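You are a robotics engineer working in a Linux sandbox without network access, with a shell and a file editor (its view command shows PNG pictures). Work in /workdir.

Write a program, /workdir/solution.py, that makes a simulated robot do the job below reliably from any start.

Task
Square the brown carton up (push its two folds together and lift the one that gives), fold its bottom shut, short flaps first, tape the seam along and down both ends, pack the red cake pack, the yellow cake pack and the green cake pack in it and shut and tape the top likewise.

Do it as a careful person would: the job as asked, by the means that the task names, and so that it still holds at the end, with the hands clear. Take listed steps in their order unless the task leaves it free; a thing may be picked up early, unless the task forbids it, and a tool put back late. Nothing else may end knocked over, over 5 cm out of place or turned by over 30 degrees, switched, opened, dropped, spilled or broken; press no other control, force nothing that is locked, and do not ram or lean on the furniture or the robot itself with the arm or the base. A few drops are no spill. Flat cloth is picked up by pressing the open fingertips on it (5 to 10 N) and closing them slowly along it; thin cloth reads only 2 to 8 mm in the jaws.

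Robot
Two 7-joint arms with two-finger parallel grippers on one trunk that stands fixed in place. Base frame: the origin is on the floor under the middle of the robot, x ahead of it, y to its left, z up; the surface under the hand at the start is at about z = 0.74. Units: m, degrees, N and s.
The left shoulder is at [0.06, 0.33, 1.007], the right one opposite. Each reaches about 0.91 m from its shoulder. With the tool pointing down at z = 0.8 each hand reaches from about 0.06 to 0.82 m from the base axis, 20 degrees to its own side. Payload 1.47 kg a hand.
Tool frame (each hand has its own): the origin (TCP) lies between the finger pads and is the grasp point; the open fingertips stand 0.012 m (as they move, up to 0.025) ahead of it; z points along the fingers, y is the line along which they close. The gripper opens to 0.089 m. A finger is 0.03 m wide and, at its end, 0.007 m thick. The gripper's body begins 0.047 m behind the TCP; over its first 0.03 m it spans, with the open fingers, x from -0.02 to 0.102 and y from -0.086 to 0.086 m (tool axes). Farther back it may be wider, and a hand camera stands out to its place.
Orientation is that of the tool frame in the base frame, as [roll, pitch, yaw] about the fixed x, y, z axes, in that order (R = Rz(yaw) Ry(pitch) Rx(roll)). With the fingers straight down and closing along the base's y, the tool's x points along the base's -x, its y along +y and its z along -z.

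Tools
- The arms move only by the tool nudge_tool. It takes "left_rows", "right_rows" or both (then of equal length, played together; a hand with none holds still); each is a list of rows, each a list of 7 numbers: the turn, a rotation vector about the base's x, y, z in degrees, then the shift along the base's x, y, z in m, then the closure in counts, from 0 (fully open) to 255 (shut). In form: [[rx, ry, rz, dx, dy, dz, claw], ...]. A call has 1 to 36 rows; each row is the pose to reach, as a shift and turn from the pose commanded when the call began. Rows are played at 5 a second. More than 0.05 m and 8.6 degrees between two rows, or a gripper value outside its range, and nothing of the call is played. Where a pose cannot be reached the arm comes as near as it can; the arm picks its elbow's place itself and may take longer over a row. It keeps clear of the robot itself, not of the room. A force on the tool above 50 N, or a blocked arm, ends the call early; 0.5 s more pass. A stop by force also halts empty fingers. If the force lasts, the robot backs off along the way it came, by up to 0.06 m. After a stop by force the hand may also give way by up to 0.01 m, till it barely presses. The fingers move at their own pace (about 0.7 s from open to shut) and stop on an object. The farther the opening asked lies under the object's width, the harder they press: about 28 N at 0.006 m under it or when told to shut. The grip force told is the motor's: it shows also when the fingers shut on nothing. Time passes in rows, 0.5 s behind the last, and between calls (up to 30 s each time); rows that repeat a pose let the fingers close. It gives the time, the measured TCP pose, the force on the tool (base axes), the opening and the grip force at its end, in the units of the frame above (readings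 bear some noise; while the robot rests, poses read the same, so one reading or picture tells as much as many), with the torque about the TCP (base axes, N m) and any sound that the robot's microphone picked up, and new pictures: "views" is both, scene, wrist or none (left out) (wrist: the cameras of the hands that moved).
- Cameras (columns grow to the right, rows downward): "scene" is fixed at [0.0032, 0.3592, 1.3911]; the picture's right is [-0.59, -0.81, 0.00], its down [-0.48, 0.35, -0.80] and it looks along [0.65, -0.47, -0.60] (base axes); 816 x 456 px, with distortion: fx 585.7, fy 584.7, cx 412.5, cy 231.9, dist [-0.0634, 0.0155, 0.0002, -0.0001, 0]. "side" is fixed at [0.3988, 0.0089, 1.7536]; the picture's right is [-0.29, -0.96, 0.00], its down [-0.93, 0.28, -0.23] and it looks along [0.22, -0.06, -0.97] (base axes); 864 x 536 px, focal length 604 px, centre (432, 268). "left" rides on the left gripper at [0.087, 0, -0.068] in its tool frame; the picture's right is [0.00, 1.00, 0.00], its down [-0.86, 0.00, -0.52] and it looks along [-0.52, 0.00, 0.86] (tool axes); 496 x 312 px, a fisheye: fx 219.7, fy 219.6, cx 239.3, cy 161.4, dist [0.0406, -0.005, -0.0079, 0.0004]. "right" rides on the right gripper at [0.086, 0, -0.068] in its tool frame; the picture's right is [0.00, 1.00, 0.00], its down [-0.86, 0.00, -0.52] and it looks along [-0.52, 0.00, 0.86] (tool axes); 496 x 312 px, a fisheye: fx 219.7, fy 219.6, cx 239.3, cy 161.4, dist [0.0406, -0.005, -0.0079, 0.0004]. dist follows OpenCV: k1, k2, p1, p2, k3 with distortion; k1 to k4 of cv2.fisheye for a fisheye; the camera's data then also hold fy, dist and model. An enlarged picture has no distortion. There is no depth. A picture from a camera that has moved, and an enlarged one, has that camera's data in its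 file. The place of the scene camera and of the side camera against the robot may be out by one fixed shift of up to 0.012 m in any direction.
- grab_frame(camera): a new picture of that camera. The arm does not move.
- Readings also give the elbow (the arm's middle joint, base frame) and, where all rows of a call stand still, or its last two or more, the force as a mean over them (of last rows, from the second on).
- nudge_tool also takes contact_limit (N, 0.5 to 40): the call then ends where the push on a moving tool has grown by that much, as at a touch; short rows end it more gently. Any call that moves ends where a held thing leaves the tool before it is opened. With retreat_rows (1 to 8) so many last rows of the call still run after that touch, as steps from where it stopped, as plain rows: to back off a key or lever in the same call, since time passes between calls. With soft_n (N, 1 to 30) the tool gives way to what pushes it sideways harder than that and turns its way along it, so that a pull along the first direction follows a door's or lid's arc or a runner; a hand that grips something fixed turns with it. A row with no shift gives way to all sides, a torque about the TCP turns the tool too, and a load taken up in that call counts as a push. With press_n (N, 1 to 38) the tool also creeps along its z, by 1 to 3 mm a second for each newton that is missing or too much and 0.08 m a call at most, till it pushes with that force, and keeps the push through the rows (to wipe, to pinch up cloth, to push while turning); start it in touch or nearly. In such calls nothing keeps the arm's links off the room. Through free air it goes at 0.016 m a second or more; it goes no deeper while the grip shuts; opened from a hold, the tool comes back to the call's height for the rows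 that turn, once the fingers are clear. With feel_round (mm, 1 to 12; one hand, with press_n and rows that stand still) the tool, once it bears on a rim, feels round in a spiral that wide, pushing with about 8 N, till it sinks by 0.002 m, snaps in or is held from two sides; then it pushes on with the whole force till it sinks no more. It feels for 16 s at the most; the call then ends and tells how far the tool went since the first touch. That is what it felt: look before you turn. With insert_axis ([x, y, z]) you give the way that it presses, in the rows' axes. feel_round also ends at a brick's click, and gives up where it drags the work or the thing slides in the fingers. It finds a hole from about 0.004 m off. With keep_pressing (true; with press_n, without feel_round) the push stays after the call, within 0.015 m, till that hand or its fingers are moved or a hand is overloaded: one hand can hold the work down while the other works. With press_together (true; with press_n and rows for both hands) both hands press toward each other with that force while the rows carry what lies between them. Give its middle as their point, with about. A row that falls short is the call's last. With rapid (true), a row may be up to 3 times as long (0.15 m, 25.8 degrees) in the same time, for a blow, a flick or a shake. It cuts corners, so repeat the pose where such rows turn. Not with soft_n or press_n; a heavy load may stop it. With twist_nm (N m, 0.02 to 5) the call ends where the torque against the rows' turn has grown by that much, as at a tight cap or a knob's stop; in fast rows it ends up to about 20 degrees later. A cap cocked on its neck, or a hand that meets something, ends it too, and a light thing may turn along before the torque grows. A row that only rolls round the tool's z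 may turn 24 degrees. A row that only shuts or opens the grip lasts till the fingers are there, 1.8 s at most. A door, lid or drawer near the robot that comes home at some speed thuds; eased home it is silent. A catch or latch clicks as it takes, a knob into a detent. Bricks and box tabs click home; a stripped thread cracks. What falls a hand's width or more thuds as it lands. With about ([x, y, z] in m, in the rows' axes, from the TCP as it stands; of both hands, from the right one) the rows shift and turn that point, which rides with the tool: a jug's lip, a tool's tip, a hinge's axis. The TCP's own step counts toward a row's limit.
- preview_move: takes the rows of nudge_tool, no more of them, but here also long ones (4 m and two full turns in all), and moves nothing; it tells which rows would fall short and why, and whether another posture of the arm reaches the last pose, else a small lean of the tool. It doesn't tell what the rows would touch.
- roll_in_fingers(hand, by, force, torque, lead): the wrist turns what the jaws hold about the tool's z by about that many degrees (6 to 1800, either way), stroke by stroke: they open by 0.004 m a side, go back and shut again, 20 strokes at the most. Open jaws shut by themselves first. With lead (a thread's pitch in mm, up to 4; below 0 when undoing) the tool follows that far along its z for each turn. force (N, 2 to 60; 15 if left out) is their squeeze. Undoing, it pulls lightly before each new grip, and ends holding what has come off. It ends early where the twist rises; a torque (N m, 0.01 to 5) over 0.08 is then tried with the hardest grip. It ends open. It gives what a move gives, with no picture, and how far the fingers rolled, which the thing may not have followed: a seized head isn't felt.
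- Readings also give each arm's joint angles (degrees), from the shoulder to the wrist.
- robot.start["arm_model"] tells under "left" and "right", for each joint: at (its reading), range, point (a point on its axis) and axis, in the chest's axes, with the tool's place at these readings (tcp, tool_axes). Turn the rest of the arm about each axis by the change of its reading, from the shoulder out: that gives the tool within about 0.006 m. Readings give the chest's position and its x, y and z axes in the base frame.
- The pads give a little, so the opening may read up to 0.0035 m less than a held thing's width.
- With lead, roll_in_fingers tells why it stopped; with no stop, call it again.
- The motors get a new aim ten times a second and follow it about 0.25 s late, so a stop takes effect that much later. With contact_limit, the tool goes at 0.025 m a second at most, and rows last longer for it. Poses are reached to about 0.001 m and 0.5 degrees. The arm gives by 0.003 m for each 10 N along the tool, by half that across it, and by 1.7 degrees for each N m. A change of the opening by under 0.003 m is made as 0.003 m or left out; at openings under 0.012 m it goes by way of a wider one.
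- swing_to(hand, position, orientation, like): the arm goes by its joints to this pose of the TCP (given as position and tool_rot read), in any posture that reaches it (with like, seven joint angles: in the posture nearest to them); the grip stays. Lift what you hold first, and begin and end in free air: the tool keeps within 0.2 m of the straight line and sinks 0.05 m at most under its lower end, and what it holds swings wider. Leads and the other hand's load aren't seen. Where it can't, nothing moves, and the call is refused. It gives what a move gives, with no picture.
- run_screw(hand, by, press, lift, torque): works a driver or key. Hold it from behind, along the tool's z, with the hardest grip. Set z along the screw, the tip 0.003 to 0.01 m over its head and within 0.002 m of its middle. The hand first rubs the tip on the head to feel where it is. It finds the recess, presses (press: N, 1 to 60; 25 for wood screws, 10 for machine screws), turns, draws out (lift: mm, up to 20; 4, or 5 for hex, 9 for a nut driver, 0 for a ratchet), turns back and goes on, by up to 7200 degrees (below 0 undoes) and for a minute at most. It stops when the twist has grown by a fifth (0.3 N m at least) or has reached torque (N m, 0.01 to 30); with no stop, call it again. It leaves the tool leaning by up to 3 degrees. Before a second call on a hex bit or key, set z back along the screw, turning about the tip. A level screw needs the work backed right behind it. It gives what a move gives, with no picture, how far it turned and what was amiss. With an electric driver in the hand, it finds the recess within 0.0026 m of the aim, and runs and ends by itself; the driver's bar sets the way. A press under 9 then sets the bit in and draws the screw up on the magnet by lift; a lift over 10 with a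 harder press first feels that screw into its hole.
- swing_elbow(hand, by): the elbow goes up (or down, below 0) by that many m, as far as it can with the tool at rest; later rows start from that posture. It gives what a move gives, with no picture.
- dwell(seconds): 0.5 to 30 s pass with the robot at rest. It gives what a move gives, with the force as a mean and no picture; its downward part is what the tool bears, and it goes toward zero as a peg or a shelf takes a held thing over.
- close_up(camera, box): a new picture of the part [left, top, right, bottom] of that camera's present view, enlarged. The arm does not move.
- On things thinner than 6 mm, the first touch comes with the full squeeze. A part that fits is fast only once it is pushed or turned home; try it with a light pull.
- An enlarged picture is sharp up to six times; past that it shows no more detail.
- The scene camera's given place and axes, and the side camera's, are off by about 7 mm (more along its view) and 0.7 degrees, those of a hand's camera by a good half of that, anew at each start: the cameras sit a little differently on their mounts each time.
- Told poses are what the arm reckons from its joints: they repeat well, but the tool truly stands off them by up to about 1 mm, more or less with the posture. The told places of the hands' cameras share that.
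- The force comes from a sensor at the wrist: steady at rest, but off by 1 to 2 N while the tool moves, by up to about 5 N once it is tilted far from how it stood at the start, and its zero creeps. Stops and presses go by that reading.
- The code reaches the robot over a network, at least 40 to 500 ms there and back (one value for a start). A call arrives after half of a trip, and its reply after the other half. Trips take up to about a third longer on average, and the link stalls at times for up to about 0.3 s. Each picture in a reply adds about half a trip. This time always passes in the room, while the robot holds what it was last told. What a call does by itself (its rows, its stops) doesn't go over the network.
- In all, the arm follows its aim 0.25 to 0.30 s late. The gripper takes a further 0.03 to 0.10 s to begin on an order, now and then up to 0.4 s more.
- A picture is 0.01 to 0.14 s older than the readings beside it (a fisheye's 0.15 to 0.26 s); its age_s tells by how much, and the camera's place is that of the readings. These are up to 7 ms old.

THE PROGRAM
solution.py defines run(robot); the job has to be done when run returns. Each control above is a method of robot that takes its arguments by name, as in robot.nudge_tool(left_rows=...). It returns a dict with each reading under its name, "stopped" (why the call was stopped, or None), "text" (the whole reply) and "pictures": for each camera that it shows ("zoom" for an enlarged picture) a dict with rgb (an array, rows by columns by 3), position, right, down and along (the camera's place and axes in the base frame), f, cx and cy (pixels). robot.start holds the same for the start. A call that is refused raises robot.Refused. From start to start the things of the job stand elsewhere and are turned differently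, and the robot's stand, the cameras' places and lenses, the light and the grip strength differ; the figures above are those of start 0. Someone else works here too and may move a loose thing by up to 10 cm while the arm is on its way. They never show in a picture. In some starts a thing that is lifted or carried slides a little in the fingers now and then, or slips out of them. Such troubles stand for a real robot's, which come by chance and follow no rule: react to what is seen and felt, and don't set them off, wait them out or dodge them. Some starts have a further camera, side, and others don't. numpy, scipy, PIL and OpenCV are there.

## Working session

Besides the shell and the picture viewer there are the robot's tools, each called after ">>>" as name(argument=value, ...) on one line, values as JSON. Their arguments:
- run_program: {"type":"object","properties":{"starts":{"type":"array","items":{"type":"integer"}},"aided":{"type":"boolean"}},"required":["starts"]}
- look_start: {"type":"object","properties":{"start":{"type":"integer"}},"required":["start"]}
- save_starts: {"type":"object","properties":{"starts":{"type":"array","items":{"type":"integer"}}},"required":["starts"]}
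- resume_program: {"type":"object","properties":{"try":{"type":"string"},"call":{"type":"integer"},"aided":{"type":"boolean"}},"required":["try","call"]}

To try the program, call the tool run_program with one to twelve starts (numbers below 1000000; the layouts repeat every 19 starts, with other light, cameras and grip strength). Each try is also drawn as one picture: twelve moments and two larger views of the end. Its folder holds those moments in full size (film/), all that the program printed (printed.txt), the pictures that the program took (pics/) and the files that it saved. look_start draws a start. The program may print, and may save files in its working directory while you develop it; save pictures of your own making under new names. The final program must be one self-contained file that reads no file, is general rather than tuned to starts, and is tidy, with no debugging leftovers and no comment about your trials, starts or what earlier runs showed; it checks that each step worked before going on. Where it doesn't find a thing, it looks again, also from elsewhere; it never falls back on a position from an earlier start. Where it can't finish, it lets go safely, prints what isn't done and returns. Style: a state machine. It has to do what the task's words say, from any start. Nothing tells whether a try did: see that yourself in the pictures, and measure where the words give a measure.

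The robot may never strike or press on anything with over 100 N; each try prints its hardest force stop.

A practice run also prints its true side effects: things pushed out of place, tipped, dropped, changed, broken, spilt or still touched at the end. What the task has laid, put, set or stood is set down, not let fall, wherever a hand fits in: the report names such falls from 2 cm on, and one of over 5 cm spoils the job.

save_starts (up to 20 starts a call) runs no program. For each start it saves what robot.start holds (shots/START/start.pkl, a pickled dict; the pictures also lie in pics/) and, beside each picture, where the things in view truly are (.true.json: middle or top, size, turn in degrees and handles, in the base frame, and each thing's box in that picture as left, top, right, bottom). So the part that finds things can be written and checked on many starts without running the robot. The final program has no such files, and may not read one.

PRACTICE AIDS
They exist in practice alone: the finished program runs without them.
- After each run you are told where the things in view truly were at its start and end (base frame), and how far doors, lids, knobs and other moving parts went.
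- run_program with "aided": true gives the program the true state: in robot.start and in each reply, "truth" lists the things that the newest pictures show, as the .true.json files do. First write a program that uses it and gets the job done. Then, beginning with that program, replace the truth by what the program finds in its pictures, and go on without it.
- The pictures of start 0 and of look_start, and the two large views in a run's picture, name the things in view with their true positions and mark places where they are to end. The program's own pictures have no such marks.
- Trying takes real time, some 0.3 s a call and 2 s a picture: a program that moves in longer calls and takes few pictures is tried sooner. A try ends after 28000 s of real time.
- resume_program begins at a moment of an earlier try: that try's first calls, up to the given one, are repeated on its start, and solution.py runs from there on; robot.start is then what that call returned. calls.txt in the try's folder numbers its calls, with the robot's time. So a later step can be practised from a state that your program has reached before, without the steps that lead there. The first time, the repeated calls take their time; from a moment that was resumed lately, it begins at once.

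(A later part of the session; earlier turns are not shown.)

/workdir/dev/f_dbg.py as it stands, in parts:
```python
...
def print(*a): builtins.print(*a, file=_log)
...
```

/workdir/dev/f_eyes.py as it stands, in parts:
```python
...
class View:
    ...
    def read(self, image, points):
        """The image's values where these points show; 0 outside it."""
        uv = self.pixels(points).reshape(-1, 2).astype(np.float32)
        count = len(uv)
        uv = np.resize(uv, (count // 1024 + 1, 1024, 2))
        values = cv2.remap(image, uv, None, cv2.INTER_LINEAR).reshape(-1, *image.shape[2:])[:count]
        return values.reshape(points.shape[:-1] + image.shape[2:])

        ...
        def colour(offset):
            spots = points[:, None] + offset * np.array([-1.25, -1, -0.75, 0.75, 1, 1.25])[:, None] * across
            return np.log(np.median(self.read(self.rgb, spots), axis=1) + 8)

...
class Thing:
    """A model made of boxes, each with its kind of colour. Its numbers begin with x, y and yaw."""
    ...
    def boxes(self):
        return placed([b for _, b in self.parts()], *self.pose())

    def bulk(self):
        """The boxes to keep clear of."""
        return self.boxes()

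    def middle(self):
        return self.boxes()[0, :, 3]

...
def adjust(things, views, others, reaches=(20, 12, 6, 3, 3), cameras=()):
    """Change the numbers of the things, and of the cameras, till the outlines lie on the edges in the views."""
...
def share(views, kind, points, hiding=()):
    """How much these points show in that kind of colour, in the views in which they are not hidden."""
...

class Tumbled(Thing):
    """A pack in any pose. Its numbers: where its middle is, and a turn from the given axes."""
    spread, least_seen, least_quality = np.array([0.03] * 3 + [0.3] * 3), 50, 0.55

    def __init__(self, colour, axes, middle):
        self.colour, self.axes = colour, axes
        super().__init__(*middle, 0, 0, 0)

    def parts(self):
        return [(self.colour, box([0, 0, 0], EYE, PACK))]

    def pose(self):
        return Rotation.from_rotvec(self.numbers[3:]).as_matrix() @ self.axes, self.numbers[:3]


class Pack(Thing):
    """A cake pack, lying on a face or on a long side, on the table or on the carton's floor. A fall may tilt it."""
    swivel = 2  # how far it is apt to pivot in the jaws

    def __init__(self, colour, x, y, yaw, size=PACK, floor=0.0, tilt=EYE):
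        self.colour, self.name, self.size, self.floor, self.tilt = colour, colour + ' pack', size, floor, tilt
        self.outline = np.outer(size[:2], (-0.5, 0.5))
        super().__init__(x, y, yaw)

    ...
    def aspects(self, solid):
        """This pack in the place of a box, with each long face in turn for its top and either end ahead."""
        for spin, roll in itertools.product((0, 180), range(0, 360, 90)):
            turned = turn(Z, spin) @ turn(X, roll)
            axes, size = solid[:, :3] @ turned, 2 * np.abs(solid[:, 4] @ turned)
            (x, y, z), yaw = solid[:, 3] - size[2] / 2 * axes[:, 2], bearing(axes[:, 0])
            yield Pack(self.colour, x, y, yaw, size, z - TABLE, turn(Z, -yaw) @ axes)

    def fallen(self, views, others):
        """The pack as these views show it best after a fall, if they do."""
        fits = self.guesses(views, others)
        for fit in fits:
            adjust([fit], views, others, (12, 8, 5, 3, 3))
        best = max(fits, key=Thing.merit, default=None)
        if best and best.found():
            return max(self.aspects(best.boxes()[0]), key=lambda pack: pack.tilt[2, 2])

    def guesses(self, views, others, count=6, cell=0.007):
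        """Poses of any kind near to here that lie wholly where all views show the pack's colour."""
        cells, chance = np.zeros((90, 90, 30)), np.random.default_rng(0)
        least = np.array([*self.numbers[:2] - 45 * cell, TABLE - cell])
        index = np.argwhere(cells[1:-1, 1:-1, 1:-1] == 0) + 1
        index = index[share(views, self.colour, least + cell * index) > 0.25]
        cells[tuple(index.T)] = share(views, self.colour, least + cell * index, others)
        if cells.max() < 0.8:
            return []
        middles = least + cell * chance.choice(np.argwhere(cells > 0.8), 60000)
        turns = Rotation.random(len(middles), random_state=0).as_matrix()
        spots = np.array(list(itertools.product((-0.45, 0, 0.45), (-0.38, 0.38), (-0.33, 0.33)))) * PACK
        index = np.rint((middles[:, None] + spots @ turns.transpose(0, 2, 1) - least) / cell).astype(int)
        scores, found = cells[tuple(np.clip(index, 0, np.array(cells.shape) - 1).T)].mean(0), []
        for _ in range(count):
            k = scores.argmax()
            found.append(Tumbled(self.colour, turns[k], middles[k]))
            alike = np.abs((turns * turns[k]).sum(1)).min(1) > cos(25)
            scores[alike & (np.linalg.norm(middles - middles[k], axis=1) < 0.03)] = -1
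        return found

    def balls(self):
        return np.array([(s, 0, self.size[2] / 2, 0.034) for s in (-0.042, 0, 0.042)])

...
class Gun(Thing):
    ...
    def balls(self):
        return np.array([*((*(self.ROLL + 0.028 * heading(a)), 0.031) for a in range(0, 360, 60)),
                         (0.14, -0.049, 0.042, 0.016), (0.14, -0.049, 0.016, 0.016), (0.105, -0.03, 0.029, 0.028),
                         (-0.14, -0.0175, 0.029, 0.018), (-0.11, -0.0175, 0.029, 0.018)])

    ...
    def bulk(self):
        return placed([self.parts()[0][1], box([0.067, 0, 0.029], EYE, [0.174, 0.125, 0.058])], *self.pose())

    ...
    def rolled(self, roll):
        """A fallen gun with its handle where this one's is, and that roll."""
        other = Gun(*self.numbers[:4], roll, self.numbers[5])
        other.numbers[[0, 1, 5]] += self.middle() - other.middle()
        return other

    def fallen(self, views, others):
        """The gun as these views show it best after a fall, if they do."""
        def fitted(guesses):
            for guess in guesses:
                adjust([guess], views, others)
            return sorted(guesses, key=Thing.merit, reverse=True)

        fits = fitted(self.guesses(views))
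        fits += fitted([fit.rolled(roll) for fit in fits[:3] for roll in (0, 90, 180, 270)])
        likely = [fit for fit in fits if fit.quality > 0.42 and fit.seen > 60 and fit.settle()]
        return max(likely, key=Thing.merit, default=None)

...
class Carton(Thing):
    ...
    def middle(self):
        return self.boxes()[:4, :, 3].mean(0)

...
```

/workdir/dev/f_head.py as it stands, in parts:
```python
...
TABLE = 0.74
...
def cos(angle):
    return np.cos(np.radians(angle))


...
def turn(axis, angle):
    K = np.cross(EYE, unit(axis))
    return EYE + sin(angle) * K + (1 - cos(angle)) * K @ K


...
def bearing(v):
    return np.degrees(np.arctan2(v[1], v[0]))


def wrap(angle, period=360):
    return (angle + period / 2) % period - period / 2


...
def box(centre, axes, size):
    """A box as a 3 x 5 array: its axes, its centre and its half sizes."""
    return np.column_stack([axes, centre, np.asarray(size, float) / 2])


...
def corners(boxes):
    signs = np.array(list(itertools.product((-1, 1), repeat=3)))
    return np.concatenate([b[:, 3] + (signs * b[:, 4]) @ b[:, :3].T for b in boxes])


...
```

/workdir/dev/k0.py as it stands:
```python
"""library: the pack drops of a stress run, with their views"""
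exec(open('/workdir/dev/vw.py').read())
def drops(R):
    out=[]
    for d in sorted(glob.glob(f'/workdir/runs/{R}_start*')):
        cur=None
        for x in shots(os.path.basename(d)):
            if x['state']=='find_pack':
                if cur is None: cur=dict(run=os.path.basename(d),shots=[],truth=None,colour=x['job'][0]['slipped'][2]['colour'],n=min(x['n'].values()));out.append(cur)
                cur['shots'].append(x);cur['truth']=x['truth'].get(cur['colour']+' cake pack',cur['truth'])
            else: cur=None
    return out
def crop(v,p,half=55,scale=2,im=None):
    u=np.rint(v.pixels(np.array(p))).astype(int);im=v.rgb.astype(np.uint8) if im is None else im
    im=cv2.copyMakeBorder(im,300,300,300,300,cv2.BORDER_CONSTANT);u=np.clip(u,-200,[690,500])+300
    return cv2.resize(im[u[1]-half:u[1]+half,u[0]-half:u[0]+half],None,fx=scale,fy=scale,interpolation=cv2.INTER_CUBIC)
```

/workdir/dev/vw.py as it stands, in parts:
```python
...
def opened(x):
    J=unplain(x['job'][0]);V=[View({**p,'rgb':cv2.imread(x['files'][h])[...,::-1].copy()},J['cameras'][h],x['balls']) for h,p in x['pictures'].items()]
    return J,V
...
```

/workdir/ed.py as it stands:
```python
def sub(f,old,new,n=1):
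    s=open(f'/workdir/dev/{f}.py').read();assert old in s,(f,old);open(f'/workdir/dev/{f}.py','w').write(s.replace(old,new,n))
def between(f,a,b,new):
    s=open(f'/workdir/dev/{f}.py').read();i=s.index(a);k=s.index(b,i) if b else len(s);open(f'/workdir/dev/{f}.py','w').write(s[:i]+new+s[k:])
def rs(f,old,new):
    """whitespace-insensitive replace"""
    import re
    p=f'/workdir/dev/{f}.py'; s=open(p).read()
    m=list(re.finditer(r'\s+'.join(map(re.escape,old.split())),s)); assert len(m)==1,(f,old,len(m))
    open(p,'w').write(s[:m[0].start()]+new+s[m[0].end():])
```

View /workdir/v/a.png

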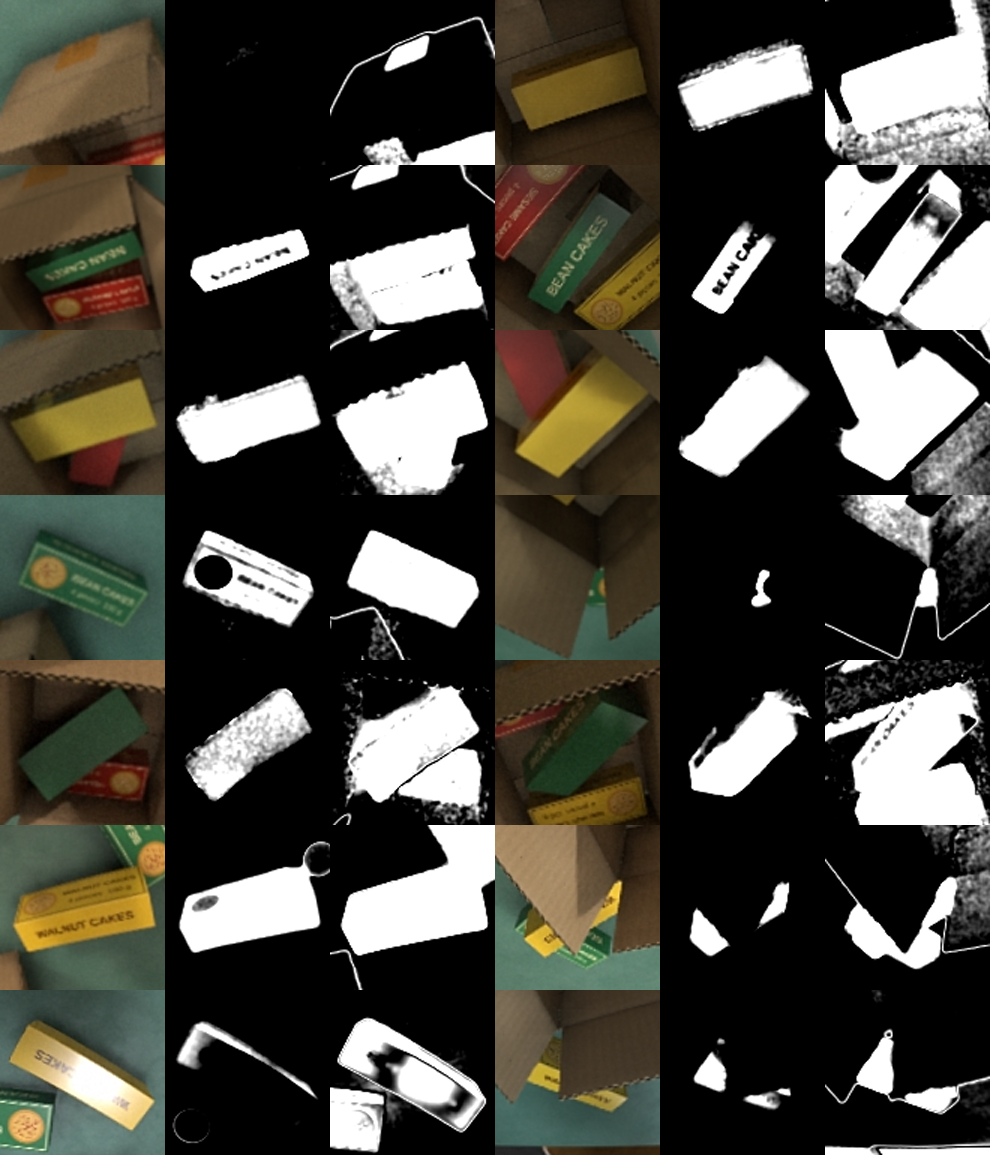

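```bash
cd /workdir && python3 - <<'E'
from ed import *
between('f_eyes','class Tumbled(Thing):','class Pack(Thing):','''def fitted(guesses, views, others):
    """These guesses at a thing, each adjusted to the views, the best first."""
    for guess in guesses:
        adjust([guess], views, others)
    return sorted(guesses, key=Thing.merit, reverse=True)


class Block(Thing):
    """A box of one kind of colour, in any pose. Its numbers: where its middle is, and a turn about it."""
    spread, least_seen, least_quality = np.array([0.03] * 3 + [0.3] * 3), 70, 0.55

    def __init__(self, kind, solid, roll=0):
        self.kind, self.solid = kind, turn(solid[:, 0], roll) @ solid * [1, 1, 1, 0, 0] + solid * [0, 0, 0, 0, 1]
        super().__init__(*solid[:, 3], 0, 0, 0)

    def parts(self):
        return [(self.kind, self.solid)]

    def pose(self):
        return Rotation.from_rotvec(self.numbers[3:]).as_matrix(), self.numbers[:3]


''')
sub('f_eyes','''        self.kind, self.solid = kind, turn(solid[:, 0], roll) @ solid * [1, 1, 1, 0, 0] + solid * [0, 0, 0, 0, 1]
''','''        self.kind, self.solid = kind, box([0, 0, 0], solid[:, :3] @ turn(X, roll), 2 * solid[:, 4])
''')
between('f_eyes','''    def fallen(self, views, others):
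        """The pack as''','    def balls(self):\n        return np.array([(s, 0','''    def fallen(self, views, others):
        """The pack as these views show it best after a fall, if they do."""
        fits = fitted([Block(self.colour, solid) for solid in self.guesses(views, others)], views, others)
        fits += fitted([Block(kind, fit.boxes()[0], roll) for fit in (self, *fits[:2])
                        for kind in (self.colour, 'pack') for roll in (0, 45, 90, 135)], views, others)
        likely = [fit for fit in fits if fit.found() and corners(fit.boxes())[:, 2].min() > TABLE - 0.008]
        if likely:
            return max(self.aspects(max(likely, key=Thing.merit).boxes()[0]), key=lambda pack: pack.tilt[2, 2])

    def guesses(self, views, others, count=6, cell=0.007):
        """Boxes of the pack's size near to here, turned in any way, that lie wholly where the views show its colour."""
        cells, chance = np.zeros((90, 90, 30)), np.random.default_rng(0)
        least = np.array([*self.numbers[:2] - 45 * cell, TABLE - cell])
        index = np.argwhere(cells[1:-1, 1:-1, 1:-1] == 0) + 1
        index = index[share(views, self.colour, least + cell * index) > 0.2]
        if not len(index):
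            return []
        cells[tuple(index.T)] = share(views, self.colour, least + cell * index, others)
        middles = least + cell * chance.choice(np.argwhere(cells > 0.8 * cells.max()), 60000)
        turns = Rotation.from_quat(chance.normal(size=(len(middles), 4))).as_matrix()
        spots = np.array(list(itertools.product((-0.45, 0, 0.45), (-0.36, 0.36), (-0.36, 0.36)))) * self.size
        index = np.rint((middles[:, None] + spots @ turns.transpose(0, 2, 1) - least) / cell).astype(int)
        scores, found = cells[tuple(np.clip(index, 0, np.array(cells.shape) - 1).T)].mean(0), []
        for _ in range(count):
            k = scores.argmax()
            found.append(box(middles[k], turns[k], self.size))
            alike = np.abs(turns[:, :, 0] @ turns[k, :, 0]) > cos(20)
            scores[alike & (np.linalg.norm(middles - middles[k], axis=1) < 0.02)] = -1
        return found

''')
between('f_eyes','''        def fitted(guesses):''','''        likely = [fit for fit in fits if fit.quality > 0.42''','''        fits = fitted(self.guesses(views), views, others)
        fits += fitted([fit.rolled(roll) for fit in fits[:3] for roll in (0, 90, 180, 270)], views, others)
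''')
E
cat > dev/k2.py <<'E'
"""k2.py RUN [nviews] : fit the fallen packs of a stress run and compare with the truth"""
exec(open('/workdir/dev/k0.py').read())
N=int(sys.argv[2]) if len(sys.argv)>2 else 4;_f=fitted;errs=[]
for c in drops(sys.argv[1]):
    t=c['truth'];V=[v for x in c['shots'][:N] for v in opened(x)[1]][:N];J=opened(c['shots'][1])[0]
    pack=J['slipped'];others=[b for th in (J['carton'],*J['packs'],J['gun'],J['leaflet']) if th.name!=pack.name for b in th.bulk()]
    F=[]
    def fitted(*a):
        r=_f(*a);F.extend(r);return r
    t0=time.time();b=pack.fallen(V,others)
    s=f"{c['run'][9:]} {c['n']} {c['colour'][0]} z{t['centre'][2]:.3f}"
    if not b: print(s,'none',max((round(f.quality,2),int(f.seen)) for f in F));continue
    m=b.middle();f=min(F,key=lambda f:np.linalg.norm(f.middle()-m));B=b.boxes()[0];A=B[:,:3]
    tilt=np.degrees(np.arccos(min(1,abs(A[2,B[:,4].argmin()]))));tt=min(t['tilt'],180-t['tilt']);e=(m-t['centre'])*1000;errs.append([*np.abs(e),abs(tilt-tt)])
    if np.abs(e).max()>4 or abs(tilt-tt)>6 or f.quality<.65:
        print(s,f.kind,'q%.2f/%d'%(f.quality,f.seen),'err',e.round().astype(int),'tilt %d/%d'%(tilt,tt),'yaw %d'%wrap(bearing(A[:,0])-t['yaw'],180),'%.1fs'%(time.time()-t0))
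print(len(errs),np.median(errs,0))
E
OMP_NUM_THREADS=1 python3 dev/k2.py 071 6
```

```text
267 397 r z0.759 red q0.60/76 err [ 0  1 11] tilt 39/0 yaw -1 2.3s
268 411 r z0.759 red q0.61/78 err [-1  3 14] tilt 29/0 yaw -3 2.3s
269 629 r z0.759 pack q0.83/71 err [ 1 -2 -5] tilt 3/0 yaw 0 2.5s
269 757 y z0.766 yellow q0.79/141 err [-2 -2  4] tilt 18/0 yaw 0 2.9s
269 881 g z0.759 pack q0.88/145 err [ 1  0 -4] tilt 2/0 yaw 0 2.0s
271 640 g z0.759 none (np.float64(0.86), 102)
271 750 g z0.759 none (np.float64(0.91), 65)
271 795 g z0.774 green q0.70/173 err [-1  3  2] tilt 74/86 yaw 0 3.5s
272 656 y z0.759 none (np.float64(0.81), 69)
272 891 g z0.759 pack q0.78/73 err [ 2 -3 -5] tilt 4/0 yaw 0 2.2s
274 606 y z0.765 yellow q0.77/171 err [-1  3  7] tilt 45/5 yaw 0 3.6s
274 704 g z0.759 pack q0.89/111 err [ 0 -1 -5] tilt 4/0 yaw 0 2.3s
275 637 g z0.759 pack q0.82/92 err [-1  3  1] tilt 6/0 yaw 0 2.1s
277 674 y z0.768 none (np.float64(0.86), 60)
35 [0.544 0.875 1.663 1.987]
```

```bash
cd /workdir && ls && md5sum solution.py solution_064.py && wc -l dev/f_*.py
```

```text
__pycache__
cam.py
dev
dev_bak_050
dev_bak_052
dev_bak_056
dev_bak_059
dev_bak_060
dev_bak_061
dev_bak_064
dev_bak_069
dev_bak_071
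ed.py
go.py
last.sh
lf.sh
lg.sh
lg2.sh
lg3.sh
lp.sh
mk.sh
mont.py
ov.sh
pics
ptr.sh
runs
shots
solution.py
solution_061.py
solution_064.py
start0
trials.sh
v
ver.py
wrap.py
815006b42218e5c267d30080beceddb2  solution.py
815006b42218e5c267d30080beceddb2  solution_064.py
   110 dev/f_arm.py
   140 dev/f_dbg.py
   680 dev/f_eyes.py
   349 dev/f_hands.py
   146 dev/f_head.py
  1180 dev/f_job.py
  2605 total
```

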